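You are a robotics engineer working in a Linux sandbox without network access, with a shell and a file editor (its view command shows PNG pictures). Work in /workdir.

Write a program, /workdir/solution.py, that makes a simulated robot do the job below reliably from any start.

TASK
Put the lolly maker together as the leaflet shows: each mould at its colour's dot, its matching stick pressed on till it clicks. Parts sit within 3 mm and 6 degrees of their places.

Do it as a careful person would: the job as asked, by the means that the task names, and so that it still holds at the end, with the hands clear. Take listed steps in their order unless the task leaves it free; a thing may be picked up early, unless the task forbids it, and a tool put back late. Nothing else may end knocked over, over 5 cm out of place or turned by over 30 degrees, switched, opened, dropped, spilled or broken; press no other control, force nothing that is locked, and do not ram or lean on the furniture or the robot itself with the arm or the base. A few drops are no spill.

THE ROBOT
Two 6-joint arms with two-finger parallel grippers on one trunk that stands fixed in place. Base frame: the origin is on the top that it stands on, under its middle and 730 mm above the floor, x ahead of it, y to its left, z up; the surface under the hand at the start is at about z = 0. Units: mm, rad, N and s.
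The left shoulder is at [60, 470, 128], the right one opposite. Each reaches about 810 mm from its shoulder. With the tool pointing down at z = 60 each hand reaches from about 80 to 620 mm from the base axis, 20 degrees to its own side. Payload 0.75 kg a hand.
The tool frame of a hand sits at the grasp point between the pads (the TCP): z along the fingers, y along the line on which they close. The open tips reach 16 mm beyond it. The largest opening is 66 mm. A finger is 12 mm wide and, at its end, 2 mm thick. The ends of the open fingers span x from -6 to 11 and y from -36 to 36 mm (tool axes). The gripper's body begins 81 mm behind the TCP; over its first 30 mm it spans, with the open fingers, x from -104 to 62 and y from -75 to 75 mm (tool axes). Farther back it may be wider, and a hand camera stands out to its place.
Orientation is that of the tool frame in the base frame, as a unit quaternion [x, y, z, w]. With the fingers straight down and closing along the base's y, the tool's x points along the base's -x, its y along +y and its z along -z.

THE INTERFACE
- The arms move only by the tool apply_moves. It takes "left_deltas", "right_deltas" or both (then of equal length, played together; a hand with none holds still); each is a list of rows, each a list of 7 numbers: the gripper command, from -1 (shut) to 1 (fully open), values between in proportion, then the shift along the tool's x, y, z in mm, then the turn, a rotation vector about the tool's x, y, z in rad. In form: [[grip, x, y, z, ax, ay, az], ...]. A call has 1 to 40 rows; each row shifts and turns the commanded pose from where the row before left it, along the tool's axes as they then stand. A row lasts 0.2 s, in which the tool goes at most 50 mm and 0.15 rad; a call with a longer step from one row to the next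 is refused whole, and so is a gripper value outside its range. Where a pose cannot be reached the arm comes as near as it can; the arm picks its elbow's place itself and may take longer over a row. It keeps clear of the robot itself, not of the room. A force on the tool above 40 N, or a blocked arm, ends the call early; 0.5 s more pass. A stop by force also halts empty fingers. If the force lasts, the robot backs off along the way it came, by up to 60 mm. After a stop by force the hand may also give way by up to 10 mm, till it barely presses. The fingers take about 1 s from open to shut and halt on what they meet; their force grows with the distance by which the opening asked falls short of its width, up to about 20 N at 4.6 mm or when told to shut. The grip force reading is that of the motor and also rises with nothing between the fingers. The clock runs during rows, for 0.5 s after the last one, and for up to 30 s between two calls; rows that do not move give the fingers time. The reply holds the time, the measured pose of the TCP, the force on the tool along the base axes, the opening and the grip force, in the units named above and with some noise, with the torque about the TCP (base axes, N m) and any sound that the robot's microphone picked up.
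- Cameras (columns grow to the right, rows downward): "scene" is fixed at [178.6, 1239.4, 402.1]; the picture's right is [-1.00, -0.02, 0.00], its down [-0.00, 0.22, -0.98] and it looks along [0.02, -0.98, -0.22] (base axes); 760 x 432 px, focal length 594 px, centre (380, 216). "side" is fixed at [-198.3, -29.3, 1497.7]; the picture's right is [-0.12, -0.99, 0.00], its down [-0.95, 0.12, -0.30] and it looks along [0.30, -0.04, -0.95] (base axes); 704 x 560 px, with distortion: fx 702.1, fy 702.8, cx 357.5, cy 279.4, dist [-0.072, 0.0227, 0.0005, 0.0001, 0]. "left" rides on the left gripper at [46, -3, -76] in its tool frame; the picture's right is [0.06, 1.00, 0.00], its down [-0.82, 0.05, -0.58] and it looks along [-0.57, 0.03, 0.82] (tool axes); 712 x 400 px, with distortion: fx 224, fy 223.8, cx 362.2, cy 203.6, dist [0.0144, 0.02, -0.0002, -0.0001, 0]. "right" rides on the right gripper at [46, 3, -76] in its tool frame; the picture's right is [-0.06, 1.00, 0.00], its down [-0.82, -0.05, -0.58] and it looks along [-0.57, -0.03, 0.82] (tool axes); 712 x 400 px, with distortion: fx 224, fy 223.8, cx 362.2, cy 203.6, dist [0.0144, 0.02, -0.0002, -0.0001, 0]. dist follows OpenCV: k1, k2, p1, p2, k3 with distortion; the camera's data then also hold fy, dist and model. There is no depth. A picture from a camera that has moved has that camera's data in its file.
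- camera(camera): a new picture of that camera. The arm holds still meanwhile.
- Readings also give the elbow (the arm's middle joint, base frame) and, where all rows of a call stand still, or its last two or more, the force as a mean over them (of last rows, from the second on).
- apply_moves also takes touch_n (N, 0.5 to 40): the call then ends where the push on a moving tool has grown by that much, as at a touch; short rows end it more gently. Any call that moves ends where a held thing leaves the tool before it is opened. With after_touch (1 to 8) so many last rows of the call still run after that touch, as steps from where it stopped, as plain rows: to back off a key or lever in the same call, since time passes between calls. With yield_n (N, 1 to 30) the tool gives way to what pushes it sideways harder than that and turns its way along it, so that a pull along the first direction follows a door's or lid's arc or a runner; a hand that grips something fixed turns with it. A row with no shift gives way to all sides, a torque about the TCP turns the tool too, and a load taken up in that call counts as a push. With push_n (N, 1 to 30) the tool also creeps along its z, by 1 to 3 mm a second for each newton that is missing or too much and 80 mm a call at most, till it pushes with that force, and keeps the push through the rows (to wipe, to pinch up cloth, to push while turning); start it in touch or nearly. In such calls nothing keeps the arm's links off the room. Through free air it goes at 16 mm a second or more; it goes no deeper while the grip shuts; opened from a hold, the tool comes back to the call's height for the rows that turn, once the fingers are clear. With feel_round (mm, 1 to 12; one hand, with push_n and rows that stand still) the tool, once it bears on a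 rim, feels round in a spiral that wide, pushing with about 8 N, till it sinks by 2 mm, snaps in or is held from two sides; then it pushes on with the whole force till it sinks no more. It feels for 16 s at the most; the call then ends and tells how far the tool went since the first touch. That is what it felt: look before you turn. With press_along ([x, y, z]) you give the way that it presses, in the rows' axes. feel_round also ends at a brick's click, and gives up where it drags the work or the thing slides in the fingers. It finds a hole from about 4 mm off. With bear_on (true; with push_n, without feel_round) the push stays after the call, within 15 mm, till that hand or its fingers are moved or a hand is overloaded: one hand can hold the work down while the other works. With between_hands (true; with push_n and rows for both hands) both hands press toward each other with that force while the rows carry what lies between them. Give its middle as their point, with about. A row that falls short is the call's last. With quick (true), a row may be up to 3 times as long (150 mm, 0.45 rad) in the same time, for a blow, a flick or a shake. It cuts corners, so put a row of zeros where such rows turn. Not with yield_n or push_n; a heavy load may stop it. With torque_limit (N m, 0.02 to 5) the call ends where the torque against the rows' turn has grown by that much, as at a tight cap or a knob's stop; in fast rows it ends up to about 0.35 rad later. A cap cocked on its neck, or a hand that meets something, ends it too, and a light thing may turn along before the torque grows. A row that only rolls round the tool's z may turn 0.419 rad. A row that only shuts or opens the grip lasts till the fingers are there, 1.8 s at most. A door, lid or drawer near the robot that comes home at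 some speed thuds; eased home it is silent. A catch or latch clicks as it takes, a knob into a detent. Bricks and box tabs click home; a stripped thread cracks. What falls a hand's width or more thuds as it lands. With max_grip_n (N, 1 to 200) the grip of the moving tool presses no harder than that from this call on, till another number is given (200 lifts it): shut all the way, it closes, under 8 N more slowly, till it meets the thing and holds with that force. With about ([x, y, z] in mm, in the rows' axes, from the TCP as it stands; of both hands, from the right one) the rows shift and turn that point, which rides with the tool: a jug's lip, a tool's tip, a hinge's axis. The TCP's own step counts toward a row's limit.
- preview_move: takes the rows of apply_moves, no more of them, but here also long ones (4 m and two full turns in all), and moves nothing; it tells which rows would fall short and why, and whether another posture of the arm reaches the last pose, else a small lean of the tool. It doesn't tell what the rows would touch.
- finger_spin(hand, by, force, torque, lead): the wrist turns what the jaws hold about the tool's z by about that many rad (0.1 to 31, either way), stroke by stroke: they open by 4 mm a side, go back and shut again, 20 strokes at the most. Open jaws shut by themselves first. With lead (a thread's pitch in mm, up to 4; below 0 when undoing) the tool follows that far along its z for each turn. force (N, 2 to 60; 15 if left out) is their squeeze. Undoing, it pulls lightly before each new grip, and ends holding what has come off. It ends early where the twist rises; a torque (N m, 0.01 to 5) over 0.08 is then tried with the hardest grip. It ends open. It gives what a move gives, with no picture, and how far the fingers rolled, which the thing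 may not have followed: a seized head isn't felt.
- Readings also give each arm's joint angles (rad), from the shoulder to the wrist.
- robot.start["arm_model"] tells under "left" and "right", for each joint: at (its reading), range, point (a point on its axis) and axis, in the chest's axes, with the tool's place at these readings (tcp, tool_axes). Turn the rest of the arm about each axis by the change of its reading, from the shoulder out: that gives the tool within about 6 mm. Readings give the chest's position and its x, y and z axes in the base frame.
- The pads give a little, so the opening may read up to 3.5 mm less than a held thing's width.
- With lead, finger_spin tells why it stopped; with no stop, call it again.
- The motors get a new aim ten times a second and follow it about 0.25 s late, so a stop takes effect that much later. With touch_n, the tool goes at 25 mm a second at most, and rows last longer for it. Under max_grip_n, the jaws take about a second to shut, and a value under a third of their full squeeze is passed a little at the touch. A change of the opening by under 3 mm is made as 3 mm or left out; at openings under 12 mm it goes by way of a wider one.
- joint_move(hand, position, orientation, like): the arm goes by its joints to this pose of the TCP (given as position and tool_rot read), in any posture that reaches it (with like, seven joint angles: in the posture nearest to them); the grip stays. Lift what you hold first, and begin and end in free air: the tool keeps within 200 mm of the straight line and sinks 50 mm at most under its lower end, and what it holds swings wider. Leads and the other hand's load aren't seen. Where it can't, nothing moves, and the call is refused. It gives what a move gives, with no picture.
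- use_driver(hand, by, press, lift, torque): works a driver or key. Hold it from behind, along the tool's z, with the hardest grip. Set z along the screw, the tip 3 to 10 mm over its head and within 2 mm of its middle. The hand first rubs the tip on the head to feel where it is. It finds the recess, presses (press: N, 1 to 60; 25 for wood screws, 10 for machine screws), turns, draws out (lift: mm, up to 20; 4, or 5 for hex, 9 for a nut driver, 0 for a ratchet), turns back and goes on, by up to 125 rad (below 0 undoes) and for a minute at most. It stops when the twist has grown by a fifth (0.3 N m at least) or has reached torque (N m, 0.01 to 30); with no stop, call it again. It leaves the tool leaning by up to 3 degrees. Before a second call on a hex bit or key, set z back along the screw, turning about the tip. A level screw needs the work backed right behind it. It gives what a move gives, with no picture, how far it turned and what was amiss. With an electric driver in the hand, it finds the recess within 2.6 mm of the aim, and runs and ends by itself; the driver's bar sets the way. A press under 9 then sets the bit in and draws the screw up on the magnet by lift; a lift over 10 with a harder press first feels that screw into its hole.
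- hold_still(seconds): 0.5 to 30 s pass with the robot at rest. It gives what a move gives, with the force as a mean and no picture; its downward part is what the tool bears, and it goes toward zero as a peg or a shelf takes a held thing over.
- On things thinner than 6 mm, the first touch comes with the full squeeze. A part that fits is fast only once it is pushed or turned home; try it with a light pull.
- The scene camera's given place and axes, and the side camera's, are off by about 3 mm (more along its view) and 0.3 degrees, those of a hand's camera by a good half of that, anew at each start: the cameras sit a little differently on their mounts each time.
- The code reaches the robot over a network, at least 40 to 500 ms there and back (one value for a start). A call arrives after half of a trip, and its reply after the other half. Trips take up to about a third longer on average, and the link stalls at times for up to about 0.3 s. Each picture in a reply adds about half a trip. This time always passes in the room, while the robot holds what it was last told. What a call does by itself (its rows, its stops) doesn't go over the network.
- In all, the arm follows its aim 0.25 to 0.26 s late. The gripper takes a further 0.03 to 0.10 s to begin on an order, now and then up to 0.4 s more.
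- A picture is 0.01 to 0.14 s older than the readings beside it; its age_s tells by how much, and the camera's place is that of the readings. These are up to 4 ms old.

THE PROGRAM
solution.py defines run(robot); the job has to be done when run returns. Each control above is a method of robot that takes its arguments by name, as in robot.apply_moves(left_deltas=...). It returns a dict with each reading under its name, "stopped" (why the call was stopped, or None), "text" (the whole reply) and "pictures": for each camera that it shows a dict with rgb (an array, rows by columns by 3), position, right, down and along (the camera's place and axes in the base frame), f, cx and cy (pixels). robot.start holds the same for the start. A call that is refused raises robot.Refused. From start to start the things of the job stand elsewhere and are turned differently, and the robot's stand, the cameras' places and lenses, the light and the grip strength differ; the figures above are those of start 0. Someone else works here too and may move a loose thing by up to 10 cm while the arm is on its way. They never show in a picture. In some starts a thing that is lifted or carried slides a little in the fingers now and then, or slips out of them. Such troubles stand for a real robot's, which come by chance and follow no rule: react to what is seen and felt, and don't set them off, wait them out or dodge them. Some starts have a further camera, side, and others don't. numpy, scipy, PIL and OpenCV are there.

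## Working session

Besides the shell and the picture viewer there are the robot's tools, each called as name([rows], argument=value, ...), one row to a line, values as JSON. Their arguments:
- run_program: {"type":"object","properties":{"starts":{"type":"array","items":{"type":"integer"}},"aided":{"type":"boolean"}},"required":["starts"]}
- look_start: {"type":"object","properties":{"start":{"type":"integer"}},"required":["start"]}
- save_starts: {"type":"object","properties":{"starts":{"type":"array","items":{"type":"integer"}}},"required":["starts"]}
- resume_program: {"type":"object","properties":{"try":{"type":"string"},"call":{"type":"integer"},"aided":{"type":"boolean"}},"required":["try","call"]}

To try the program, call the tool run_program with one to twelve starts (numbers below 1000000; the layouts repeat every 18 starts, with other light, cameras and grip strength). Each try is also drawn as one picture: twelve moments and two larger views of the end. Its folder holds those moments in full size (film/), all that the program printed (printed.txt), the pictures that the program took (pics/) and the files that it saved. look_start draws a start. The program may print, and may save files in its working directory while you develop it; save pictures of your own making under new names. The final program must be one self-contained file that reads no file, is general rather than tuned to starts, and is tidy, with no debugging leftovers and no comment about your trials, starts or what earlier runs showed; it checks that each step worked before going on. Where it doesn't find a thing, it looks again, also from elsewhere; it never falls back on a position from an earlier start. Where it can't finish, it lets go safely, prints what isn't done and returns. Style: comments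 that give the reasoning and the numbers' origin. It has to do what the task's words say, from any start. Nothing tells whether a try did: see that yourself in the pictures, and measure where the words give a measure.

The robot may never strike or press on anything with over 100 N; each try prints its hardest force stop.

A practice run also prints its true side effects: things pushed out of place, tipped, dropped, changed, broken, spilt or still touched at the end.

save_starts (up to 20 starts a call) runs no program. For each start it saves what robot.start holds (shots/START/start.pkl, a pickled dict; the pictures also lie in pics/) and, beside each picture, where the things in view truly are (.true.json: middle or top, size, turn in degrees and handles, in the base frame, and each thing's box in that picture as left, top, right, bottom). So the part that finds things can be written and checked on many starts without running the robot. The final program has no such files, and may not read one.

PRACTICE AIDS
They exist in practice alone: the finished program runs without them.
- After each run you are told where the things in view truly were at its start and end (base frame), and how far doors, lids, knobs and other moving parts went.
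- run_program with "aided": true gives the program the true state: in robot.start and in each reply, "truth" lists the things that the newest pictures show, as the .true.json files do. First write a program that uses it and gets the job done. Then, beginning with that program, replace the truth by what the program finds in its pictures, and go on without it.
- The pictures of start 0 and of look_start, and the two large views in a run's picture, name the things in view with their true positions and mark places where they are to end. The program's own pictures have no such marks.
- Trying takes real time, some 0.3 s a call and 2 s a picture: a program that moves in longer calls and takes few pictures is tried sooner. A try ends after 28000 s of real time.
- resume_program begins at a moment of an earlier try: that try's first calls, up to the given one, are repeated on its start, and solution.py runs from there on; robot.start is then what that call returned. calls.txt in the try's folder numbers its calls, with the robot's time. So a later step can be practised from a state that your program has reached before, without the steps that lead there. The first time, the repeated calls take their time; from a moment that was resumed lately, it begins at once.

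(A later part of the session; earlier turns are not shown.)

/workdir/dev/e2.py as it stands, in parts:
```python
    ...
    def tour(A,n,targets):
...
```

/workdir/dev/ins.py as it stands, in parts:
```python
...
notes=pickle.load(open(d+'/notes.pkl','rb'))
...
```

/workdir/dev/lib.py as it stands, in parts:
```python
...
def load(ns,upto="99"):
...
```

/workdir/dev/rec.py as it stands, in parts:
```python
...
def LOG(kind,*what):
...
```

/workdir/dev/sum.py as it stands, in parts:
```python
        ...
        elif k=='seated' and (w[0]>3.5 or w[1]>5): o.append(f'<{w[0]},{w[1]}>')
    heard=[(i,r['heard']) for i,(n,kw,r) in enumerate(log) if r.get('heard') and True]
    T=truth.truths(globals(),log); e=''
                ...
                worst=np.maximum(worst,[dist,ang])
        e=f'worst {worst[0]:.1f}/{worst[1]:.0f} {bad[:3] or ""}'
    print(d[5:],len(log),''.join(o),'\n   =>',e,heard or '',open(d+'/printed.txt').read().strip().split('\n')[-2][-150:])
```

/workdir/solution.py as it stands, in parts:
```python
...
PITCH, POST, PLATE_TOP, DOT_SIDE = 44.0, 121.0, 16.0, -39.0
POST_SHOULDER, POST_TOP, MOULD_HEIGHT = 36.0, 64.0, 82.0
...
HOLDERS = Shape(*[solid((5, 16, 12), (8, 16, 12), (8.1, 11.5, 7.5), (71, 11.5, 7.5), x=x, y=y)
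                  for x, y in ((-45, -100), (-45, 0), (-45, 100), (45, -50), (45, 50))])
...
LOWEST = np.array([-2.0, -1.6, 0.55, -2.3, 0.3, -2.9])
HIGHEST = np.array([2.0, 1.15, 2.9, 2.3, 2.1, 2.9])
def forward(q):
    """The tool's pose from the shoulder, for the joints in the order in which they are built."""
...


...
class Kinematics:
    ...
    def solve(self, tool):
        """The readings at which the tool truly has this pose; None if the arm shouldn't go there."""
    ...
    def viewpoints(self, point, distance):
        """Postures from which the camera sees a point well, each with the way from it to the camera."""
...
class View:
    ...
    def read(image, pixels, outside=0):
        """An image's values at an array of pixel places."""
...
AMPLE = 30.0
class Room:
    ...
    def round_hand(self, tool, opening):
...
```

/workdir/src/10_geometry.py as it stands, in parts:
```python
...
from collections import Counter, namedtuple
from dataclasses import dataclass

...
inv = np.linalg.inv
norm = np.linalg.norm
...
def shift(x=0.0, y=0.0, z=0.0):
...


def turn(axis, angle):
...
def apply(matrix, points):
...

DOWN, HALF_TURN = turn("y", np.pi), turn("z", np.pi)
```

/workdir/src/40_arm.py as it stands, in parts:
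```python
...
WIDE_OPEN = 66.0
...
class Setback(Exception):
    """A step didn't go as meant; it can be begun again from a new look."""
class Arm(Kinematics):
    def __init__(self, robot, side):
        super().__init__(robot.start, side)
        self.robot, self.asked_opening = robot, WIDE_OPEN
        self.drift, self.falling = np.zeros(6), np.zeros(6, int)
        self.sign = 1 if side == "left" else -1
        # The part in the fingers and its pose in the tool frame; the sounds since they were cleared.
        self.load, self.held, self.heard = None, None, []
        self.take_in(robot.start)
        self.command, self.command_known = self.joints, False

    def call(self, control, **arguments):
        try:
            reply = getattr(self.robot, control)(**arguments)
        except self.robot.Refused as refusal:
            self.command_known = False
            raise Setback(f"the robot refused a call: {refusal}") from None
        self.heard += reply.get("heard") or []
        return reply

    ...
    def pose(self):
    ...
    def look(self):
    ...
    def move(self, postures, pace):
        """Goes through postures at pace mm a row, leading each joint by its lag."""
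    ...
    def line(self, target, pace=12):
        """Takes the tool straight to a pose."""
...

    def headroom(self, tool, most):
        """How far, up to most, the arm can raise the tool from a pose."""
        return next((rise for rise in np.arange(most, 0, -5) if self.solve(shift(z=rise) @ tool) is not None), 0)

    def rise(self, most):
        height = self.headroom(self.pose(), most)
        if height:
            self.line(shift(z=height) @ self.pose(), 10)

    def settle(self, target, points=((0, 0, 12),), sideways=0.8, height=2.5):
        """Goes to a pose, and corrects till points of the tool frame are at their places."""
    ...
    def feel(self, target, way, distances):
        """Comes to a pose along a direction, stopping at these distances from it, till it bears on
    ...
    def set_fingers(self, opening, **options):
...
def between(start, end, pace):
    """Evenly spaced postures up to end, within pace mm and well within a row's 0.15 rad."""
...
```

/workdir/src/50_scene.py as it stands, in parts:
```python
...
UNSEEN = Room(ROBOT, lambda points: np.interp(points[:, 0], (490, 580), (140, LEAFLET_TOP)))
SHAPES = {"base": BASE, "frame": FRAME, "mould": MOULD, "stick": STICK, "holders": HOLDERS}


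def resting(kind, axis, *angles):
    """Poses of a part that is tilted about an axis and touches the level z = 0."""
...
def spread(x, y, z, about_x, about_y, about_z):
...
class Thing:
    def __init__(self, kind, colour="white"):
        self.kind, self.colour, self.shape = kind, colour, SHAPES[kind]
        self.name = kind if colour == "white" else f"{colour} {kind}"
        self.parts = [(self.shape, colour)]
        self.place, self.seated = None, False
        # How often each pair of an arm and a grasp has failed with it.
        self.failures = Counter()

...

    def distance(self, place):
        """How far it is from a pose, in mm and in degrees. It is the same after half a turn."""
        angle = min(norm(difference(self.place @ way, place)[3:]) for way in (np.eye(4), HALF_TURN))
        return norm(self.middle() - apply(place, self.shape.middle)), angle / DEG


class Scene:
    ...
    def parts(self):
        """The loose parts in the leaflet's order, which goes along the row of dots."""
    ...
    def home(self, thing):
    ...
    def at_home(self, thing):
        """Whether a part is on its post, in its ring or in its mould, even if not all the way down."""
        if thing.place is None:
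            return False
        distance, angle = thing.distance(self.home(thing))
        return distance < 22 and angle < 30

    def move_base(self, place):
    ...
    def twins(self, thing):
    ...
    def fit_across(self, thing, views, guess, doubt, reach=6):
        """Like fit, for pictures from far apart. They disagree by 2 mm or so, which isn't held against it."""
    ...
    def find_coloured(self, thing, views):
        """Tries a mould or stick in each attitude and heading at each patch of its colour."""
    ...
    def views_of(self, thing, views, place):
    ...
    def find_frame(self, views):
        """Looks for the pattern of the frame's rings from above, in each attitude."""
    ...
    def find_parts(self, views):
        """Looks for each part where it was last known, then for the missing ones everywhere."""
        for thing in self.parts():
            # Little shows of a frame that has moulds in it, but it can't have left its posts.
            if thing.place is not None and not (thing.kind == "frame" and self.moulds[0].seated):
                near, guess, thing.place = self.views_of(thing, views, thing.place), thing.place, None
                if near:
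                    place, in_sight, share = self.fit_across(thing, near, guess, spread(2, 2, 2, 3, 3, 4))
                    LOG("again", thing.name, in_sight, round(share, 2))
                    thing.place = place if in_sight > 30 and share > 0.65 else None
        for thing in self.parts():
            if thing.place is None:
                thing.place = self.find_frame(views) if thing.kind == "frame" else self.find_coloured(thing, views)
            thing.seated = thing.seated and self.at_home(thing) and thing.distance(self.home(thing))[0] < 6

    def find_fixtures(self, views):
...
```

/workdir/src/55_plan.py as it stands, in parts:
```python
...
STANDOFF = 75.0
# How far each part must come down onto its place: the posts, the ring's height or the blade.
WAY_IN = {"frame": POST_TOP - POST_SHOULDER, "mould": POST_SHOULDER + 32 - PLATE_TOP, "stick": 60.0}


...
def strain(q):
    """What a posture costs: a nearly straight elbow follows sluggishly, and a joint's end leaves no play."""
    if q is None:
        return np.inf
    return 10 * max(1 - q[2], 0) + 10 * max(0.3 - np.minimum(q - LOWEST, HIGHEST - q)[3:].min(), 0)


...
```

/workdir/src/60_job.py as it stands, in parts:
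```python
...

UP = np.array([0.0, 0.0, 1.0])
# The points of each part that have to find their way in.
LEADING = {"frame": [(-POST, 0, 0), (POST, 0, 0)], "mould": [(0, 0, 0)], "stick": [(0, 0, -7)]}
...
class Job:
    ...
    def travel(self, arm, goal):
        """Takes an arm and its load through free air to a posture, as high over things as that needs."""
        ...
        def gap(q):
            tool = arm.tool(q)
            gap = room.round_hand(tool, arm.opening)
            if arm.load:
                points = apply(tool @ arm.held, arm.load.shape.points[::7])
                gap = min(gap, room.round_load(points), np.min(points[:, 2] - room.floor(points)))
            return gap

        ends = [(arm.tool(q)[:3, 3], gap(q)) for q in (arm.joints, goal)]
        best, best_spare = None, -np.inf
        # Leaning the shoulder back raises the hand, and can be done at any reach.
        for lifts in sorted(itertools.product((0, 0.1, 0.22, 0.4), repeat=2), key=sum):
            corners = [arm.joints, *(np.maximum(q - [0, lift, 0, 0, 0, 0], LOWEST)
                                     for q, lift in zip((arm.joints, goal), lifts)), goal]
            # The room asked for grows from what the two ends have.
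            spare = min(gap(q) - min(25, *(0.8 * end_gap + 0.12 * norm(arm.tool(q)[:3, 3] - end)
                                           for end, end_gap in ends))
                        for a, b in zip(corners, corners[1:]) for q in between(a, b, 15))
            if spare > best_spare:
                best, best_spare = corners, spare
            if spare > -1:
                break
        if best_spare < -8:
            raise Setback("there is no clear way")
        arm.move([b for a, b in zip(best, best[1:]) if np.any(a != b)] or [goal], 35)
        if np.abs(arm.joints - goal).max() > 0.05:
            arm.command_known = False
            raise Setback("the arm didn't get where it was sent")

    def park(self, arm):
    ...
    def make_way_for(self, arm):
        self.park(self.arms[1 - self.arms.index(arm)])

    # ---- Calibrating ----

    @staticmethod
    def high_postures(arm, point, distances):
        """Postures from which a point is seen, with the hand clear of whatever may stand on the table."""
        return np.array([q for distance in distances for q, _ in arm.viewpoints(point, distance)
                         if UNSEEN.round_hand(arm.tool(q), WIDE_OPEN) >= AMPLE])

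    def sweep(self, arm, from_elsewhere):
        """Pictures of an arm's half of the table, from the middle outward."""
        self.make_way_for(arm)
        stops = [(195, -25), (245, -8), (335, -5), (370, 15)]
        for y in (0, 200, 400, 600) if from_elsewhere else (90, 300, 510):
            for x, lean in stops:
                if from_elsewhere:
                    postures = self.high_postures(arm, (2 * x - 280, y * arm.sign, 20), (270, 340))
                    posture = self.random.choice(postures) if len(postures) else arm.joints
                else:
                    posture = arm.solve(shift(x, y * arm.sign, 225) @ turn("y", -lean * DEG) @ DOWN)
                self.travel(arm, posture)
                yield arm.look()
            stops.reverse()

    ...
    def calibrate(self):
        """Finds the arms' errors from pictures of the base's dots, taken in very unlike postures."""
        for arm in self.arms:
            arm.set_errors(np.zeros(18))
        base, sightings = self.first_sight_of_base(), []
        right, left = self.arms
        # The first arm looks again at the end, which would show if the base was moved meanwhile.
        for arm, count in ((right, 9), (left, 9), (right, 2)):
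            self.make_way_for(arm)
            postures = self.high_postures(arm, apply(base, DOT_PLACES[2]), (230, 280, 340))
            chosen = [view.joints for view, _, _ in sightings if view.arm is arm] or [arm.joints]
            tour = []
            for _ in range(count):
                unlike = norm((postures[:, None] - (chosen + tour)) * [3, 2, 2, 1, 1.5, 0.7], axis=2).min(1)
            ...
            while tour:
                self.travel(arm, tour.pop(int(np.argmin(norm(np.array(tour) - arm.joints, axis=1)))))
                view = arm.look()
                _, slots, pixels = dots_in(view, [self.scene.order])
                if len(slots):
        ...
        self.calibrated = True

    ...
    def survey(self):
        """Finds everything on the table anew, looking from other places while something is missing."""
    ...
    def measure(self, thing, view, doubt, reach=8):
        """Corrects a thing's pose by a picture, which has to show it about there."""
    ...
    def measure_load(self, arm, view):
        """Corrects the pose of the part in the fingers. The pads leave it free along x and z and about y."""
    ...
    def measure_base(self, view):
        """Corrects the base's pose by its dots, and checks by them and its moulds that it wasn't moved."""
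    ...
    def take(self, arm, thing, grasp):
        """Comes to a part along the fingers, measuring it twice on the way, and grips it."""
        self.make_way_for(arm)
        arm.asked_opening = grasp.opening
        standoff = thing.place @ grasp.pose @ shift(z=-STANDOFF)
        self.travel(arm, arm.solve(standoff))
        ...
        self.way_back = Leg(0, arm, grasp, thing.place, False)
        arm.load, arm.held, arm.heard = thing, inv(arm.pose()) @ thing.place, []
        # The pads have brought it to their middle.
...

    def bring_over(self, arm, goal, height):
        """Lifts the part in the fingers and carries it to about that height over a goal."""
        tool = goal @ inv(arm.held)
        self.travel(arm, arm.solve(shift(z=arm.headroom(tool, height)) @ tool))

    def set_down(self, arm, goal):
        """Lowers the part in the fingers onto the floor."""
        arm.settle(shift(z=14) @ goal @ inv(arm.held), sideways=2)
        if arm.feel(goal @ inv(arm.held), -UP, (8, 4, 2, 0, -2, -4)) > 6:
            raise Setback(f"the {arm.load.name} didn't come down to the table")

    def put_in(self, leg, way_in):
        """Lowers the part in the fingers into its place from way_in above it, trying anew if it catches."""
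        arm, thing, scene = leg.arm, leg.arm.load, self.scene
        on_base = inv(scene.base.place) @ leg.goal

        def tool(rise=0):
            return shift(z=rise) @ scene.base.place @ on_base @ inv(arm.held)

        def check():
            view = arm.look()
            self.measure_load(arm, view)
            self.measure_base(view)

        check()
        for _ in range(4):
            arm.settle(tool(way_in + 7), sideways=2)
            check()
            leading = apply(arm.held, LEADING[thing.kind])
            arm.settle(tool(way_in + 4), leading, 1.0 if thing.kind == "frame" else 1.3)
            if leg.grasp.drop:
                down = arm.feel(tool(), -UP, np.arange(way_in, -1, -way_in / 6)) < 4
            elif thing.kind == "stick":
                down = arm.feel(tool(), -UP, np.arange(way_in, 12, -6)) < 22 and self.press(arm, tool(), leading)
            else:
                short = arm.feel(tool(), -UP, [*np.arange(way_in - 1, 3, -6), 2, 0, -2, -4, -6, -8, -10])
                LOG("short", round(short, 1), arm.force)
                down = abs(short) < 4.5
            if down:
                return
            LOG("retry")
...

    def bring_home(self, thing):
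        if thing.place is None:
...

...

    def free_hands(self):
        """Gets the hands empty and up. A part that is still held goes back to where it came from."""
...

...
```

```bash
cd /workdir && python3 - <<'EOF'
import re
def sub(path, old, new, count=1):
    s=open(path).read()
    assert s.count(old)>=1, (path, old)
    assert count!=1 or s.count(old)==1, (path, old, s.count(old))
    open(path,'w').write(s.replace(old,new))
sub('src/10_geometry.py','from dataclasses import dataclass','from contextlib import suppress\nfrom dataclasses import dataclass')
sub('src/10_geometry.py','DOWN, HALF_TURN = turn("y", np.pi), turn("z", np.pi)','UP, DOWN, HALF_TURN = np.array([0.0, 0.0, 1.0]), turn("y", np.pi), turn("z", np.pi)')
sub('src/60_job.py','UP = np.array([0.0, 0.0, 1.0])\n','')
# arm
sub('src/40_arm.py','''        # The part in the fingers and its pose in the tool frame; the sounds since they were cleared.
        self.load, self.held, self.heard = None, None, []''','''        # The part in the fingers, its pose in the tool frame, and the sounds of the part last gone for.
        self.load, self.held, self.sounds = None, None, []''')
sub('src/40_arm.py','''        self.heard += reply.get("heard") or []
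''','''        if reply.get("heard"):
            self.sounds.append(str(reply["heard"]))
''')
sub('src/40_arm.py','''    def headroom(self, tool, most):
        """How far, up to most, the arm can raise the tool from a pose."""
        return next((rise for rise in np.arange(most, 0, -5) if self.solve(shift(z=rise) @ tool) is not None), 0)

    def rise(self, most):
        height = self.headroom(self.pose(), most)
        if height:
            self.line(shift(z=height) @ self.pose(), 10)
''','''    def farthest(self, tool, way, most):
        """A pose shifted along a direction by most, or by as much of it as is within reach."""
        shifted = [shift(*distance * way) @ tool for distance in np.arange(most, 0, -5)]
        return next((one for one in shifted if self.solve(one) is not None), tool)

    def back_off(self, way, most):
        self.line(self.farthest(self.pose(), way, most), 10)
''')
# scene
sub('src/50_scene.py','''        self.place, self.seated = None, False
''','''        self.place, self.seated, self.sounds = None, False, []
''')
sub('src/50_scene.py','''    def distance(self, place):''','''    def clicked(self):
        return any(word in sound for sound in self.sounds for word in ("snap", "click"))

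    def distance(self, place):''')
sub('src/50_scene.py','''        distance, angle = thing.distance(self.home(thing))
        return distance < 22 and angle < 30
''','''        *sideways, height = (thing.place - self.home(thing))[:3, 3]
        # A sleeve beside its post puts the frame's middle 8.5 mm off; a stick can lean by 12 mm.
        return (norm(sideways) < (7 if thing.kind == "frame" else 15) and -10 < height < WAY_IN[thing.kind] - 10
                and thing.distance(self.home(thing))[1] < 30)

    def bears_another(self, thing):
        """Whether the frame has a mould in it, or a mould its stick."""
        borne = {"frame": self.moulds, "mould": self.twins(thing), "stick": []}[thing.kind]
        return self.at_home(thing) and any(map(self.at_home, borne))
''')
sub('src/55_plan.py','''# How far each part must come down onto its place: the posts, the ring's height or the blade.
WAY_IN = {"frame": POST_TOP - POST_SHOULDER, "mould": POST_SHOULDER + 32 - PLATE_TOP, "stick": 60.0}
''','')
sub('src/50_scene.py','''"holders": HOLDERS}
''','''"holders": HOLDERS}
# How far each part must come down onto its place: the posts, the ring's height or the blade.
WAY_IN = {"frame": POST_TOP - POST_SHOULDER, "mould": POST_SHOULDER + 32 - PLATE_TOP, "stick": 60.0}
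''')
sub('src/50_scene.py','''        for thing in self.parts():
            # Little shows of a frame that has moulds in it, but it can't have left its posts.
            if thing.place is not None and not (thing.kind == "frame" and self.moulds[0].seated):
                near, guess, thing.place = self.views_of(thing, views, thing.place), thing.place, None
                if near:
                    place, in_sight, share = self.fit_across(thing, near, guess, spread(2, 2, 2, 3, 3, 4))
                    LOG("again", thing.name, in_sight, round(share, 2))
                    thing.place = place if in_sight > 30 and share > 0.65 else None
        for thing in self.parts():
            if thing.place is None:
                thing.place = self.find_frame(views) if thing.kind == "frame" else self.find_coloured(thing, views)
            thing.seated = thing.seated and self.at_home(thing) and thing.distance(self.home(thing))[0] < 6
''','''        for thing in reversed(self.parts()):
            # Little shows of a part that bears another, but it can't have left its place either.
            if thing.place is None or self.bears_another(thing):
                continue
            near = self.views_of(thing, views, thing.place)
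            place, in_sight, share = (self.fit_across(thing, near, thing.place, spread(2, 2, 2, 3, 3, 4))
                                      if near else (None, 0, 0))
            LOG("again", thing.name, in_sight, round(share, 2))
            if in_sight > 30 and share > 0.65:
                thing.place = place
            elif not self.at_home(thing) or (in_sight > 60 and share < 0.4):
                thing.place = None
        for thing in self.parts():
            if thing.place is None:
                thing.place = self.find_frame(views) if thing.kind == "frame" else self.find_coloured(thing, views)
            thing.seated = thing.seated and self.at_home(thing) and thing.distance(self.home(thing))[0] < 8
''')
# plan
sub('src/55_plan.py','''    """What a posture costs: a nearly straight elbow follows sluggishly, and a joint's end leaves no play."""
    if q is None:
        return np.inf
    return 10 * max(1 - q[2], 0) + 10 * max(0.3 - np.minimum(q - LOWEST, HIGHEST - q)[3:].min(), 0)
''','''    """What a posture costs. A straight elbow follows sluggishly, and under 0.8 rad its friction alone
    reads as nearly the 40 N at which the robot stops. A wrist joint near its end has no play left."""
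    if q is None:
        return np.inf
    play = np.minimum(q - LOWEST, HIGHEST - q)[3:].min()
    return 10 * max(1 - q[2], 0) + 25 * max(0.8 - q[2], 0) + 10 * max(0.3 - play, 0)
''')
# job
s=open('src/60_job.py').read()
a=s.index('        ends = [(arm.tool(q)[:3, 3], gap(q))'); b=s.index('        arm.move([b for a, b in zip(best')
s=s[:a]+'''        def raised(q, lift):
            """Over a posture: straight up, and by leaning the shoulder back, which goes at any reach."""
            over = arm.solve(shift(z=400 * lift) @ arm.tool(q)) if lift else None
            return [np.maximum(q - [0, lift, 0, 0, 0, 0], LOWEST)] + [over] * (over is not None)

        ends = [(arm.tool(q)[:3, 3], gap(q)) for q in (arm.joints, goal)]
        best, best_spare = None, -np.inf
        for corners in ([arm.joints, first, last, goal]
                        for lifts in sorted(itertools.product((0, 0.1, 0.22, 0.4), repeat=2), key=sum)
                        for first in raised(arm.joints, lifts[0]) for last in raised(goal, lifts[1])):
            way = [q for a, b in zip(corners, corners[1:]) for q in between(a, b, 15)]
            gaps = np.array([gap(q) for q in way])
            # The room asked for grows from what the two ends have; 25 mm are wished for, 8 needed.
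            asked = np.min([0.8 * end_gap + 0.12 * norm([arm.tool(q)[:3, 3] - end for q in way], axis=1)
                            for end, end_gap in ends], axis=0)
            spare = np.min(gaps - np.minimum(asked, 25))
            if spare > best_spare and np.min(gaps - np.minimum(asked, 8)) > -3:
                best, best_spare = corners, spare
            if spare > -1:
                break
        if best is None:
            raise Setback("there is no clear way")
'''+s[b:]
open('src/60_job.py','w').write(s)
sub('src/60_job.py','''        self.park(self.arms[1 - self.arms.index(arm)])
''','''        self.park(self.arms[1 - self.arms.index(arm)])

    def look_from(self, arm, posture):
        """A picture is of use even if the arm stops short of the posture, as it tells its own place."""
        with suppress(Setback):
            self.travel(arm, posture)
        return arm.look()
''')
sub('src/60_job.py','''        return np.array([q for distance in distances for q, _ in arm.viewpoints(point, distance)
                         if UNSEEN.round_hand(arm.tool(q), WIDE_OPEN) >= AMPLE])''','''        # Within 200 mm of its own shoulder's axis the hand gets in the arm's way.
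        return np.array([q for distance in distances for q, _ in arm.viewpoints(point, distance)
                         if UNSEEN.round_hand(arm.tool(q), WIDE_OPEN) >= AMPLE and norm(forward(q)[:2, 3]) > 200])''')
sub('src/60_job.py','''                self.travel(arm, posture)
                yield arm.look()
''','''                yield self.look_from(arm, posture)
''')
sub('src/60_job.py','''                self.travel(arm, tour.pop(int(np.argmin(norm(np.array(tour) - arm.joints, axis=1)))))
                view = arm.look()
''','''                view = self.look_from(arm, tour.pop(int(np.argmin(norm(np.array(tour) - arm.joints, axis=1)))))
''')
sub('src/60_job.py','''        arm.asked_opening = grasp.opening
        standoff =''','''        arm.asked_opening, arm.sounds = grasp.opening, thing.sounds
        standoff =''')
sub('src/60_job.py','''        arm.load, arm.held, arm.heard = thing, inv(arm.pose()) @ thing.place, []''','''        arm.load, arm.held = thing, inv(arm.pose()) @ thing.place''')
s=open('src/60_job.py').read()
a=s.index('    def bring_over('); b=s.index('    def bring_home(')
s=s[:a]+'''    def bring_over(self, arm, goal, height):
        """Carries the part in the fingers to about that height over a goal."""
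        self.travel(arm, arm.solve(arm.farthest(goal @ inv(arm.held), UP, height)))

    def set_down(self, arm, goal, height):
        """Lowers the part in the fingers, by feel from that height on, till it rests."""
        tool = goal @ inv(arm.held)
        arm.settle(shift(z=height) @ tool, sideways=1.5)
        if arm.feel(tool, -UP, [*np.arange(height - 6, 6, -6), 4, 2, 0, -2, -4]) > 6:
            raise Setback(f"the {arm.load.name} didn't come down to the table")

    def put_in(self, leg, way_in):
        """Lowers the part in the fingers into its place from way_in above it, trying anew if it catches."""
        arm, thing, scene = leg.arm, leg.arm.load, self.scene
        on_base = inv(scene.base.place) @ leg.goal

        def tool(rise=0):
            return shift(z=rise) @ scene.base.place @ on_base @ inv(arm.held)

        def check():
            view = arm.look()
            self.measure_load(arm, view)
            self.measure_base(view)

        check()
        for _ in range(4):
            arm.settle(tool(way_in + 7), sideways=2)
            check()
            leading = apply(arm.held, LEADING[thing.kind])
            arm.settle(tool(way_in + 4), leading, 1.0 if thing.kind == "frame" else 1.3)
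            if thing.kind != "stick":
                short = arm.feel(tool(), -UP, [*np.arange(way_in - 1, 3, -6), 2, 0, -2, -4, -6, -8, -10])
                LOG("short", round(short, 1), arm.force)
                if abs(short) < 4.5:
                    return
            # Over its last 30 mm a stick rubs in its mould and would lift it, so from there it only goes on.
            elif arm.feel(tool(), -UP, np.arange(way_in, 12 - leg.grasp.drop, -6)) + leg.grasp.drop < 45:
                if not leg.grasp.drop:
                    self.press(arm, tool(), leading)
                return
            LOG("retry")
            arm.line(shift(z=way_in + 7 - (arm.pose() - tool())[2, 3]) @ arm.pose(), 6)
        raise Setback(f"the {thing.name} doesn't go down to its place")

    @staticmethod
    def press(arm, tool, leading):
        """Presses a stick on, a little harder with each step, till it clicks."""
        def height():
            return (arm.pose() - tool)[2, 3]

        for aim in np.r_[np.arange(height() - 4, 11, -4), 9, 7, 5, np.arange(3, -30, -1.5)]:
            # A push fit takes up to 25 N, friction reads as 7 more, and the robot stops at 40.
            if (arm.load.clicked() and height() < 3) or arm.force[2] > 33 or norm(arm.force) > 37:
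                break
            if aim == 9:
                arm.settle(shift(z=aim) @ tool, leading, 1.0, 5)
            else:
                arm.line(shift(z=aim) @ tool)
        LOG("press", arm.load.clicked(), aim, (arm.pose() - tool)[:3, 3], arm.force)
        arm.line(shift(z=0.5) @ arm.pose())

    @staticmethod
    def release(arm, grasp):
        thing, arm.load = arm.load, None
        thing.place = arm.pose() @ arm.held
        arm.set_fingers(grasp.opening)
        arm.back_off(-arm.pose()[:3, 2], STANDOFF)

    def do_leg(self, thing, leg):
        arm, scene = leg.arm, self.scene
        inside = scene.at_home(thing) and leg.final
        self.take(arm, thing, leg.grasp)
        way_in = 4 if inside else WAY_IN[thing.kind] - leg.grasp.drop
        if not inside:
            thing.sounds.clear()
            arm.back_off(UP, 80)
            self.measure_load(arm, arm.look())
            self.bring_over(arm, leg.goal, way_in + 50 if leg.final else 60)
        if leg.final:
            self.put_in(leg, way_in)
        else:
            self.measure_load(arm, arm.look())
            self.set_down(arm, leg.goal, 14)
        self.release(arm, leg.grasp)
        if leg.final and leg.grasp.drop:
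            # It may have fallen onto the rim or have stayed as it was; the next look will tell.
            thing.place = shift(z=10) @ scene.home(thing)
            return
        self.measure(thing, arm.look(), spread(3, 3, 3, 5, 5, 6))
        if leg.final:
            distance, angle = thing.distance(scene.home(thing))
            LOG("seated", round(distance, 1), round(angle, 1))
            thing.seated = distance < 6 and angle < 9 and (thing.kind != "stick" or thing.clicked())

'''+s[b:]
a=s.index('    def free_hands(')
s=s[:a]+'''    def free_hand(self, arm):
        """Gets a hand empty and up. A part that it holds is left in its place or goes back."""
        thing, leg = arm.load, self.way_back
        if thing:
            thing.place = arm.pose() @ arm.held
            if arm.opening < leg.grasp.width - 6:
                thing.place, arm.load = None, None
                arm.set_fingers(leg.grasp.opening)
            elif self.scene.at_home(thing):
                self.release(arm, leg.grasp)
        if arm.pose()[2, 3] < 200:
            arm.back_off(UP, 80)
        if arm.load:
            try:
                # That is high enough for a stick that came out of a holder.
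                self.bring_over(arm, leg.goal, 110)
                self.set_down(arm, leg.goal, 72)
            finally:
                self.release(arm, leg.grasp)
        arm.asked_opening = WIDE_OPEN

    def run(self):
        """Each round begins with a look at everything; the job is done when that finds all in place."""
        for _ in range(25):
            try:
                for arm in self.arms:
                    self.free_hand(arm)
                if not self.calibrated:
                    self.calibrate()
                self.survey()
                missing = [thing for thing in self.scene.parts() if not thing.seated]
                if not missing:
                    break
                for thing in missing:
                    self.bring_home(thing)
            except Setback as setback:
                LOG("setback", str(setback))
                print(f"Looking again, as {setback}.")
        for arm in self.arms:
            with suppress(Setback):
                self.free_hand(arm)
                self.park(arm)
        missing = [thing.name for thing in self.scene.parts() if not thing.seated]
        print(f"Not in place: {', '.join(missing)}." if missing else "The lolly maker is put together.")


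def run(robot):
    Job(robot).run()
'''
open('src/60_job.py','w').write(s)
EOF
./build.sh dev/rec.py && grep -n "headroom\|\.rise(\|heard" solution.py; python3 dev/q1.py 0 1 2 3 4 5 | cut -c1-420
```

```text
496:        if reply.get("heard"):
497:            self.sounds.append(str(reply["heard"]))
{'frame': 30, 'mould': 62, 'stick': 226}
0 27s ff:Lx0(8)@120,-60>Rx0(1) rm:Ly0(5) om:Ly15(7) ym:Ly30(8) gm:Ly30(9) pm:Lx0(12)@180,0>Ry0(5) rs:Rby135(27)@420,0>Ly70(13)>Rx0(3) os:Ry63(14)>Rx0(3) ys:Rby135(28)@120,-210>Ry63(14)>Rx0(3) gs:Ry77(14)>Rx0(3) ps:Rx0(3)
1 27s ff:Lx0(8)@150,-30>Rx0(1) rm:Ly15(7) om:Ly15(7) ym:Ly30(8) gm:Lx0(12)@180,0>Ry0(5) pm:Lx0(12)@180,0>Ry0(5) rs:Rby105(26)@150,-30>Ly77(13)>Rx0(5) os:Ry63(14)>Rx0(3) ys:Ry105(31)@120,0>Ry63(14)>Rx0(3) gs:Ry77(14)>Rx0(3) ps:Rby105(26)@150,-60>Ry77(13)>Rx0(3)
2 22s ff:Lx0(9)@120,-60>Rx0(1) rm:Ly0(5) om:Ly30(11) ym:Ly30(8) gm:Ly30(9) pm:Lx0(12)@150,30>Ry0(5) rs:Rx0(3) os:Ry70(26)>Rx0(3) ys:Rby105(27)@390,-60>Ry63(14)>Rx0(3) gs:Ry70(13)>Rx0(3) ps:Ry57(19)>Rx0(3)
3 22s ff:Lx0(1) rm:Ly0(5) om:Ly0(5) ym:Ly0(5) gm:Ly15(7) pm:Ly30(8) rs:Rby135(27)@420,0>Ly77(13)>Lx0(3) os:Ry63(15)>Lx0(3) ys:Rby120(28)@150,-150>Ry63(14)>Rx0(3) gs:Rby75(26)@420,0>Ry70(13)>Rx0(3) ps:Ry77(13)>Rx0(3)
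4 36s ff:Lx0(9)@120,60>Rx0(1) rm:Ly0(5) om:Ly15(7) ym:Ly30(10) gm:Ly30(10) pm:Lx0(12)@180,0>Ry0(5) rs:Rby120(27)@420,0>Ly70(13)>Rx0(3) os:Rby120(27)@420,0>Ly70(14)>Rx0(3) ys:Rby105(27)@420,-90>Ry63(14)>Rx0(3) gs:Rby90(28)@420,-30>Ry70(13)>Rx0(3) ps:Rby105(27)@120,-90>Ry77(13)>Rx0(3)
5 28s ff:Lx0(9)@120,60>Rx0(1) rm:Ly0(5) om:Ly15(7) ym:Ry30(9) gm:Ly30(9) pm:Lx0(12)@180,0>Ry0(5) rs:Rby120(26)@420,-30>Ly70(13)>Rx0(3) os:Rby90(27)@420,-30>Ry63(14)>Rx0(3) ys:Ry70(19)>Rx0(3) gs:Rby120(27)@120,-90>Ry70(13)>Rx0(3) ps:Rx0(3)
```

run_program(starts=[0,1,2,3], aided=true)

```text
start 0: the program ran to its end; ended at 1071 s after 741 calls; force stops 0; side effects: none; picture: runs/014_start0/film.png
truly, at the start (base frame, mm): lolly maker base middle [280.0, -100.0, 32.0], turned -90.0 degrees; lolly frame middle [408.0, 254.0, 21.0], turned -89.0 degrees; red lolly mould middle [318.0, 241.0, 46.0], turned -90.0 degrees; orange lolly mould middle [224.0, 384.0, 46.0], turned -171.0 degrees; yellow lolly mould middle [243.0, 122.0, 46.0], turned 89.0 degrees; green lolly mould middle [302.0, 307.0, 46.0], turned -89.0 degrees; purple lolly mould middle [215.0, 261.0, 46.0], turned 34.0 degrees; red lolly stick middle [203.0, -434.0, 25.0], turned 104.0 degrees; orange lolly stick middle [247.0, -600.0, 20.0], turned -134.0 degrees; yellow lolly stick middle [403.0, -400.0, 25.0], turned -121.0 degrees; green lolly stick middle [212.0, -344.0, 25.0], turned 99.0 degrees; purple lolly stick middle [360.0, -477.0, 68.0], turned -89.0 degrees; lolly maker parts tray middle [328.0, 252.0, 5.0], turned -89.0 degrees; lolly maker leaflet middle [608.0, -100.0, 133.0], turned -91.0 degrees; lolly maker fittings tray middle [315.0, -427.0, 36.0], turned -89.0 degrees
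truly, at the end (base frame, mm): lolly maker base middle [280.0, -100.0, 32.0], turned -90.0 degrees; lolly frame middle [279.0, -100.0, 52.0], turned 90.0 degrees; red lolly mould middle [279.0, -11.0, 57.0], turned 90.0 degrees; orange lolly mould middle [278.0, -56.0, 57.0], turned 91.0 degrees; yellow lolly mould middle [279.0, -100.0, 57.0], turned 91.0 degrees; green lolly mould middle [279.0, -144.0, 57.0], turned -88.0 degrees; purple lolly mould middle [279.0, -188.0, 57.0], turned 89.0 degrees; red lolly stick middle [279.0, -11.0, 88.0], turned 91.0 degrees; orange lolly stick middle [279.0, -56.0, 89.0], turned -90.0 degrees; yellow lolly stick middle [280.0, -100.0, 89.0], turned -90.0 degrees; green lolly stick middle [279.0, -144.0, 88.0], turned -88.0 degrees; purple lolly stick middle [279.0, -188.0, 89.0], turned -89.0 degrees; lolly maker fittings tray middle [315.0, -427.0, 36.0], turned -89.0 degrees; lolly maker parts tray middle [328.0, 252.0, 5.0], turned -89.0 degrees
The lolly maker is put together.
calls 742 cpu 63

start 1: the program ran to its end; ended at 1184 s after 781 calls; force stops 0; side effects: none; picture: runs/014_start1/film.png
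truly, at the start (base frame, mm): lolly maker base middle [322.0, -98.0, 32.0], turned -91.0 degrees; lolly frame middle [410.0, 215.0, 21.0], turned -90.0 degrees; red lolly mould middle [305.0, 160.0, 46.0], turned -90.0 degrees; orange lolly mould middle [215.0, 289.0, 46.0], turned -126.0 degrees; yellow lolly mould middle [171.0, 114.0, 41.0], turned 141.0 degrees; green lolly mould middle [305.0, 270.0, 46.0], turned -90.0 degrees; purple lolly mould middle [153.0, 206.0, 41.0], turned -39.0 degrees; red lolly stick middle [239.0, -410.0, 25.0], turned -67.0 degrees; orange lolly stick middle [290.0, -594.0, 20.0], turned -109.0 degrees; yellow lolly stick middle [354.0, -391.0, 25.0], turned -88.0 degrees; green lolly stick middle [272.0, -288.0, 24.0], turned 156.0 degrees; purple lolly stick middle [434.0, -496.0, 25.0], turned 160.0 degrees; lolly maker parts tray middle [330.0, 215.0, 5.0], turned -90.0 degrees; lolly maker fittings tray middle [328.0, -422.0, 36.0], turned -91.0 degrees; lolly maker leaflet middle [593.0, -75.0, 133.0], turned -88.0 degrees
truly, at the end (base frame, mm): lolly maker base middle [322.0, -98.0, 32.0], turned -91.0 degrees; lolly frame middle [322.0, -98.0, 52.0], turned -91.0 degrees; red lolly mould middle [323.0, -10.0, 57.0], turned 89.0 degrees; orange lolly mould middle [322.0, -54.0, 57.0], turned 89.0 degrees; yellow lolly mould middle [322.0, -97.0, 57.0], turned 89.0 degrees; green lolly mould middle [320.0, -142.0, 57.0], turned -91.0 degrees; purple lolly mould middle [320.0, -186.0, 57.0], turned 89.0 degrees; red lolly stick middle [324.0, -10.0, 88.0], turned 88.0 degrees; orange lolly stick middle [321.0, -54.0, 89.0], turned -90.0 degrees; yellow lolly stick middle [321.0, -97.0, 88.0], turned -90.0 degrees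; green lolly stick middle [319.0, -142.0, 88.0], turned -90.0 degrees; purple lolly stick middle [321.0, -186.0, 88.0], turned -90.0 degrees; lolly maker fittings tray middle [328.0, -422.0, 36.0], turned -91.0 degrees; lolly maker parts tray middle [330.0, 215.0, 5.0], turned -90.0 degrees
The lolly maker is put together.
calls 782 cpu 68

start 2: the program ran to its end; ended at 988 s after 739 calls; force stops 0; side effects: none; picture: runs/014_start2/film.png
truly, at the start (base frame, mm): lolly maker base middle [265.0, -101.0, 32.0], turned -88.0 degrees; lolly frame middle [490.0, 198.0, 19.0], turned -164.0 degrees; red lolly mould middle [305.0, 194.0, 46.0], turned 176.0 degrees; orange lolly mould middle [166.0, 330.0, 41.0], turned 116.0 degrees; yellow lolly mould middle [245.0, 144.0, 46.0], turned 38.0 degrees; green lolly mould middle [346.0, 294.0, 46.0], turned -81.0 degrees; purple lolly mould middle [209.0, 223.0, 46.0], turned 171.0 degrees; red lolly stick middle [276.0, -460.0, 68.0], turned -92.0 degrees; orange lolly stick middle [217.0, -603.0, 26.0], turned -109.0 degrees; yellow lolly stick middle [405.0, -408.0, 25.0], turned -125.0 degrees; green lolly stick middle [255.0, -374.0, 25.0], turned 145.0 degrees; purple lolly stick middle [406.0, -492.0, 25.0], turned -96.0 degrees; lolly maker parts tray middle [330.0, 215.0, 5.0], turned -90.0 degrees; lolly maker leaflet middle [608.0, -136.0, 133.0], turned -92.0 degrees; lolly maker fittings tray middle [321.0, -462.0, 36.0], turned -92.0 degrees
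truly, at the end (base frame, mm): lolly maker base middle [265.0, -101.0, 32.0], turned -88.0 degrees; lolly frame middle [264.0, -101.0, 52.0], turned 92.0 degrees; red lolly mould middle [261.0, -13.0, 57.0], turned -88.0 degrees; orange lolly mould middle [263.0, -57.0, 57.0], turned -89.0 degrees; yellow lolly mould middle [264.0, -101.0, 57.0], turned -88.0 degrees; green lolly mould middle [265.0, -145.0, 57.0], turned -87.0 degrees; purple lolly mould middle [267.0, -189.0, 57.0], turned 92.0 degrees; red lolly stick middle [262.0, -13.0, 88.0], turned -88.0 degrees; orange lolly stick middle [262.0, -57.0, 88.0], turned -88.0 degrees; yellow lolly stick middle [265.0, -101.0, 89.0], turned -87.0 degrees; green lolly stick middle [266.0, -145.0, 88.0], turned -89.0 degrees; purple lolly stick middle [267.0, -189.0, 88.0], turned -88.0 degrees; lolly maker fittings tray middle [321.0, -462.0, 36.0], turned -92.0 degrees; lolly maker parts tray middle [330.0, 215.0, 5.0], turned -90.0 degrees
The lolly maker is put together.
calls 740 cpu 65

start 3: the program ran to its end; ended at 1010 s after 751 calls; force stops 0; side effects: none; picture: runs/014_start3/film.png
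truly, at the start (base frame, mm): lolly maker base middle [280.0, 0.0, 32.0], turned -90.0 degrees; lolly frame middle [398.0, 407.0, 19.0], turned 89.0 degrees; red lolly mould middle [327.0, 274.0, 46.0], turned -165.0 degrees; orange lolly mould middle [146.0, 305.0, 41.0], turned 18.0 degrees; yellow lolly mould middle [242.0, 232.0, 46.0], turned -136.0 degrees; green lolly mould middle [327.0, 355.0, 46.0], turned 60.0 degrees; purple lolly mould middle [263.0, 328.0, 46.0], turned 100.0 degrees; red lolly stick middle [163.0, -349.0, 20.0], turned -101.0 degrees; orange lolly stick middle [238.0, -482.0, 25.0], turned 116.0 degrees; yellow lolly stick middle [354.0, -281.0, 25.0], turned -128.0 degrees; green lolly stick middle [207.0, -227.0, 26.0], turned 150.0 degrees; purple lolly stick middle [332.0, -462.0, 25.0], turned -62.0 degrees; lolly maker parts tray middle [330.0, 315.0, 5.0], turned -90.0 degrees; lolly maker leaflet middle [598.0, 19.0, 133.0], turned -88.0 degrees; lolly maker fittings tray middle [325.0, -361.0, 36.0], turned -92.0 degrees
truly, at the end (base frame, mm): lolly maker base middle [279.0, 1.0, 32.0], turned -89.0 degrees; lolly frame middle [280.0, 2.0, 52.0], turned 91.0 degrees; red lolly mould middle [278.0, 89.0, 57.0], turned 91.0 degrees; orange lolly mould middle [278.0, 45.0, 57.0], turned -89.0 degrees; yellow lolly mould middle [279.0, 2.0, 57.0], turned -90.0 degrees; green lolly mould middle [281.0, -43.0, 57.0], turned 91.0 degrees; purple lolly mould middle [280.0, -87.0, 57.0], turned 92.0 degrees; red lolly stick middle [278.0, 89.0, 88.0], turned 90.0 degrees; orange lolly stick middle [279.0, 45.0, 89.0], turned 91.0 degrees; yellow lolly stick middle [279.0, 2.0, 89.0], turned -89.0 degrees; green lolly stick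 middle [281.0, -43.0, 88.0], turned -89.0 degrees; purple lolly stick middle [280.0, -87.0, 89.0], turned -90.0 degrees; lolly maker fittings tray middle [325.0, -361.0, 36.0], turned -92.0 degrees; lolly maker parts tray middle [330.0, 315.0, 5.0], turned -90.0 degrees
The lolly maker is put together.
calls 752 cpu 57
```

```bash
cd /workdir && cp -r src dev/src_014 && sed -i "s/heard=\[(i,r\['heard'\]) for i,(n,kw,r) in enumerate(log) if r.get('heard') and True\]/heard=[(i,r['heard']) for i,(n,kw,r) in enumerate(log) if r.get('heard') and r['heard']!='snap']; snaps=sum(r.get('heard')=='snap' for n,kw,r in log)/; s/e=f'worst {worst\[0\]:.1f}/e=f'snaps {snaps} worst {worst[0]:.1f}/" dev/sum.py && python3 dev/sum.py 014
```

```text
014_start0 742  f:Lx0@>Rx0 rm:Lx0 om:Ly15<4.0,3.3> ym:Ry30 gm:Ly30 pm:Lx0@>Ry0 rs:Rby135@>Ly70>Rx0[11N,0] os:Ry63>Rx0[16N,1] ys:Rby135@>Ry63>Rx0[9N,1] gs:Ry77>Rx0[14N,1] ps:Rx0[12N,1] 
   => snaps 5 worst 2.0/2   The lolly maker is put together.
014_start1 782  f:Lx0@>Rx0 rm:Lx0 om:Ly15<4.4,2.6> ym:Ly30 gm:Lx0@>Ry0 pm:Lx0@>Ry0 rs:Rby105@>Ly70>Rx15[5N,-0] os:Ry63>Rx0[9N,3] ys:Ry105@>Ry63>Rx0[16N,3] gs:Ry77>Rx0[13N,2] ps:Rby105@>Ry77>Rx0[13N,0] 
   => snaps 5 worst 2.2/1   The lolly maker is put together.
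014_start2 740  f:Lx0@>Rx0 rm:Lx0 om:Ly15(retry210)<4.1,2.3> ym:Ly30 gm:Ly30 pm:Lx0@>Ry0 rs:Rx0[7N,1] os:Ry70>Rx0[23N,2] ys:Rby105@>Lby135@>Ry63>Rx0[4N,2] gs:Ry70>Rx0[15N,1] ps:Ry63>Rx0[12N,0] 
   => snaps 5 worst 1.5/1   The lolly maker is put together.
014_start3 752  f:Lx0 rm:Lx0 om:Ly0<7.1,10.1>>Ly0 ym:Ly0 gm:Ly15 pm:Ly30 rs:Rby135@>Ly77>Lx0[17N,1] os:Rby135@>Ly70>Lx0[8N,1] ys:Rby120@>Ry63>Rx0[5N,2] gs:Ry77>Rx0[15N,2] ps:Ry77>Rx0[9N,2] 
   => snaps 5 worst 1.4/2   The lolly maker is put together.
```

View /workdir/runs/014_start1/film.png

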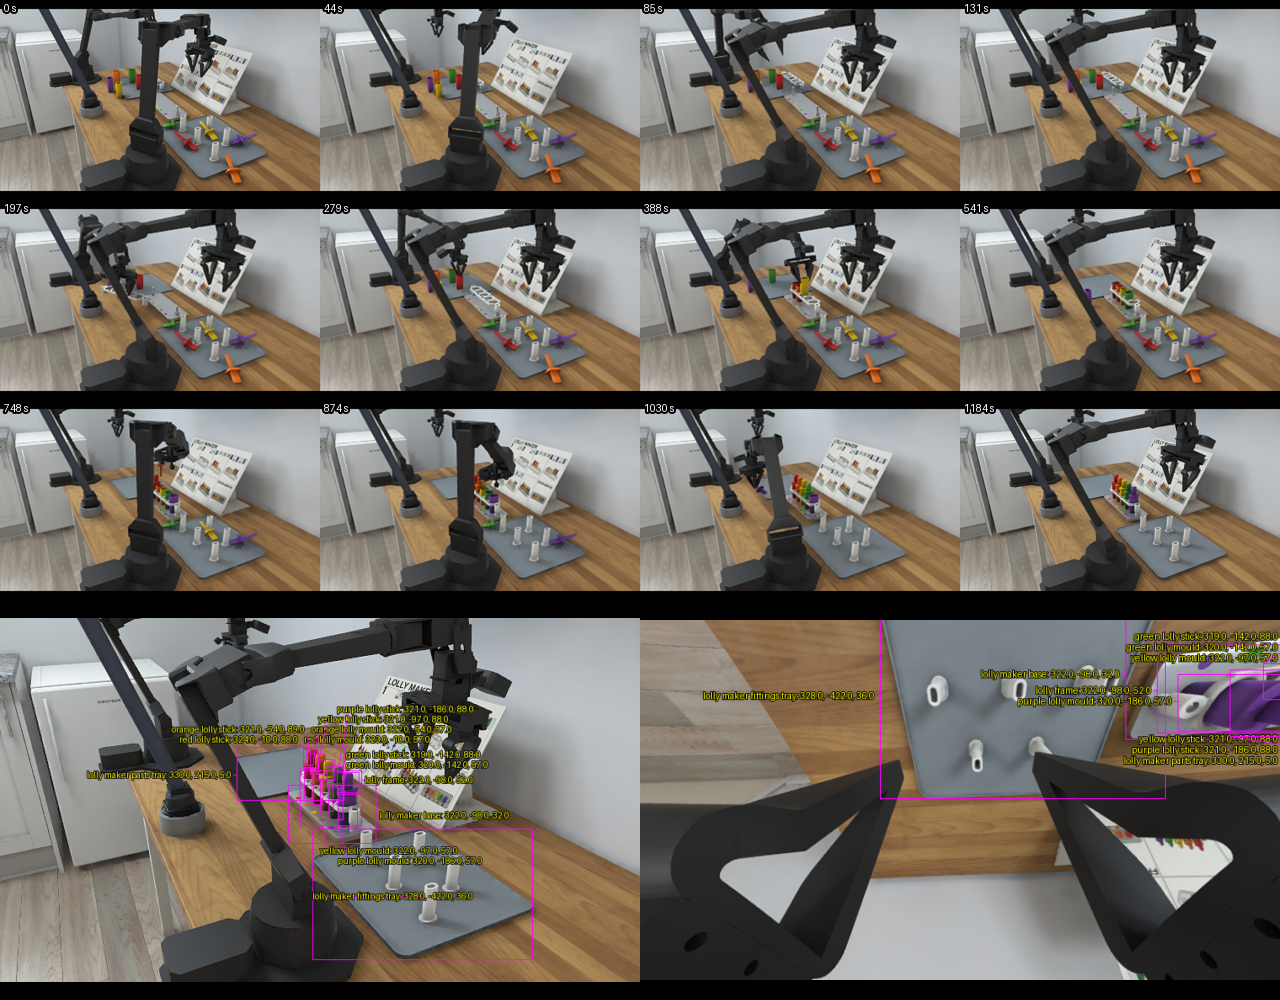

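```bash
cd /workdir && python3 - <<'EOF'
import pickle
for d in ('014_start3','014_start2'):
    print([(i,w[:2]) for k,w,i in pickle.load(open(f'runs/{d}/notes.pkl','rb')) if k=='leg' and w[0] in('orange mould','yellow mould')])
EOF
python3 dev/ins.py runs/014_start3 146 185 d | cut -c1-200
```

```text
[(168, ('orange mould', 'Ly0')), (202, ('orange mould', 'Ly0')), (225, ('yellow mould', 'Ly0'))]
[(189, ('orange mould', 'Ly15')), (230, ('yellow mould', 'Ly30'))]
147 settle 0 [[0.2, 0.6, -0.2]]
149 fit red mould n76 sh1.00 moved 0.4/2.0 z85.8 -0.1,-1.0,-0.2 ax1.1 ro2.3
151 fit red mould n75 sh0.91 moved 0.9/3.0 z117.7 -1.2,0.5,-0.4 ax3.2 ro2.2
151 fit base n99 sh1.00 moved 0.2/0.0 z-0.1 -1.2,0.1,-0.1 ax0.0 ro0.3
153 settle 0 [[-0.9, -1.2, -0.3]]
153 fit red mould n73 sh0.95 moved 0.3/1.3 z74.3 -1.7,0.3,0.3 ax2.3 ro1.0
153 fit base n114 sh1.00 moved 0.4/0.1 z-0.4 -1.3,0.3,-0.4 ax0.0 ro0.3
155 settle 0 [[-0.5, -0.6, -0.9]]
165 short 1.7 [ 5.3 -8.9 14.4]
167 fit red mould n66 sh1.00 moved 2.5/2.8 z16.5 -2.3,1.9,0.4 ax3.0 ro0.9
168 seated 3.0 3.0
168 LEG orange mould Ly0 5.0 True
169 fit orange mould n71 sh1.00 moved 2.7/1.9 z-0.9 -1.4,0.7,-0.9 ax0.3 ro0.7
171 settle 0 [[-0.1, 0.6, -0.6]]
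171 fit orange mould n97 sh1.00 moved 0.8/0.2 z-0.4 -1.3,0.1,-0.4 ax0.2 ro0.6
177 settle 0 [[-0.0, -0.2, 0.4]]
179 fit orange mould n84 sh1.00 moved 0.3/0.7 z78.6 -1.1,0.2,-1.4 ax0.5 ro0.6
181 fit orange mould n82 sh0.71 moved 0.3/3.0 z114.6 -1.2,0.7,-0.4 ax1.6 ro3.1
181 fit base n20 sh1.00 moved 1.0/0.1 z-0.4 -0.3,-0.1,-0.4 ax0.0 ro0.2
181 fit red mould n69 sh1.00 moved 1.1/0.9 z15.7 -1.6,1.8,-0.4 ax3.0 ro1.0
184 settle 1 [[-0.5, 0.4, -2.2]]
184 fit orange mould n83 sh0.67 moved 1.0/1.3 z71.3 -1.5,0.6,-1.7 ax1.5 ro3.5
184 fit base n26 sh1.00 moved 0.6/0.1 z-0.3 -0.7,0.3,-0.3 ax0.0 ro0.2
```

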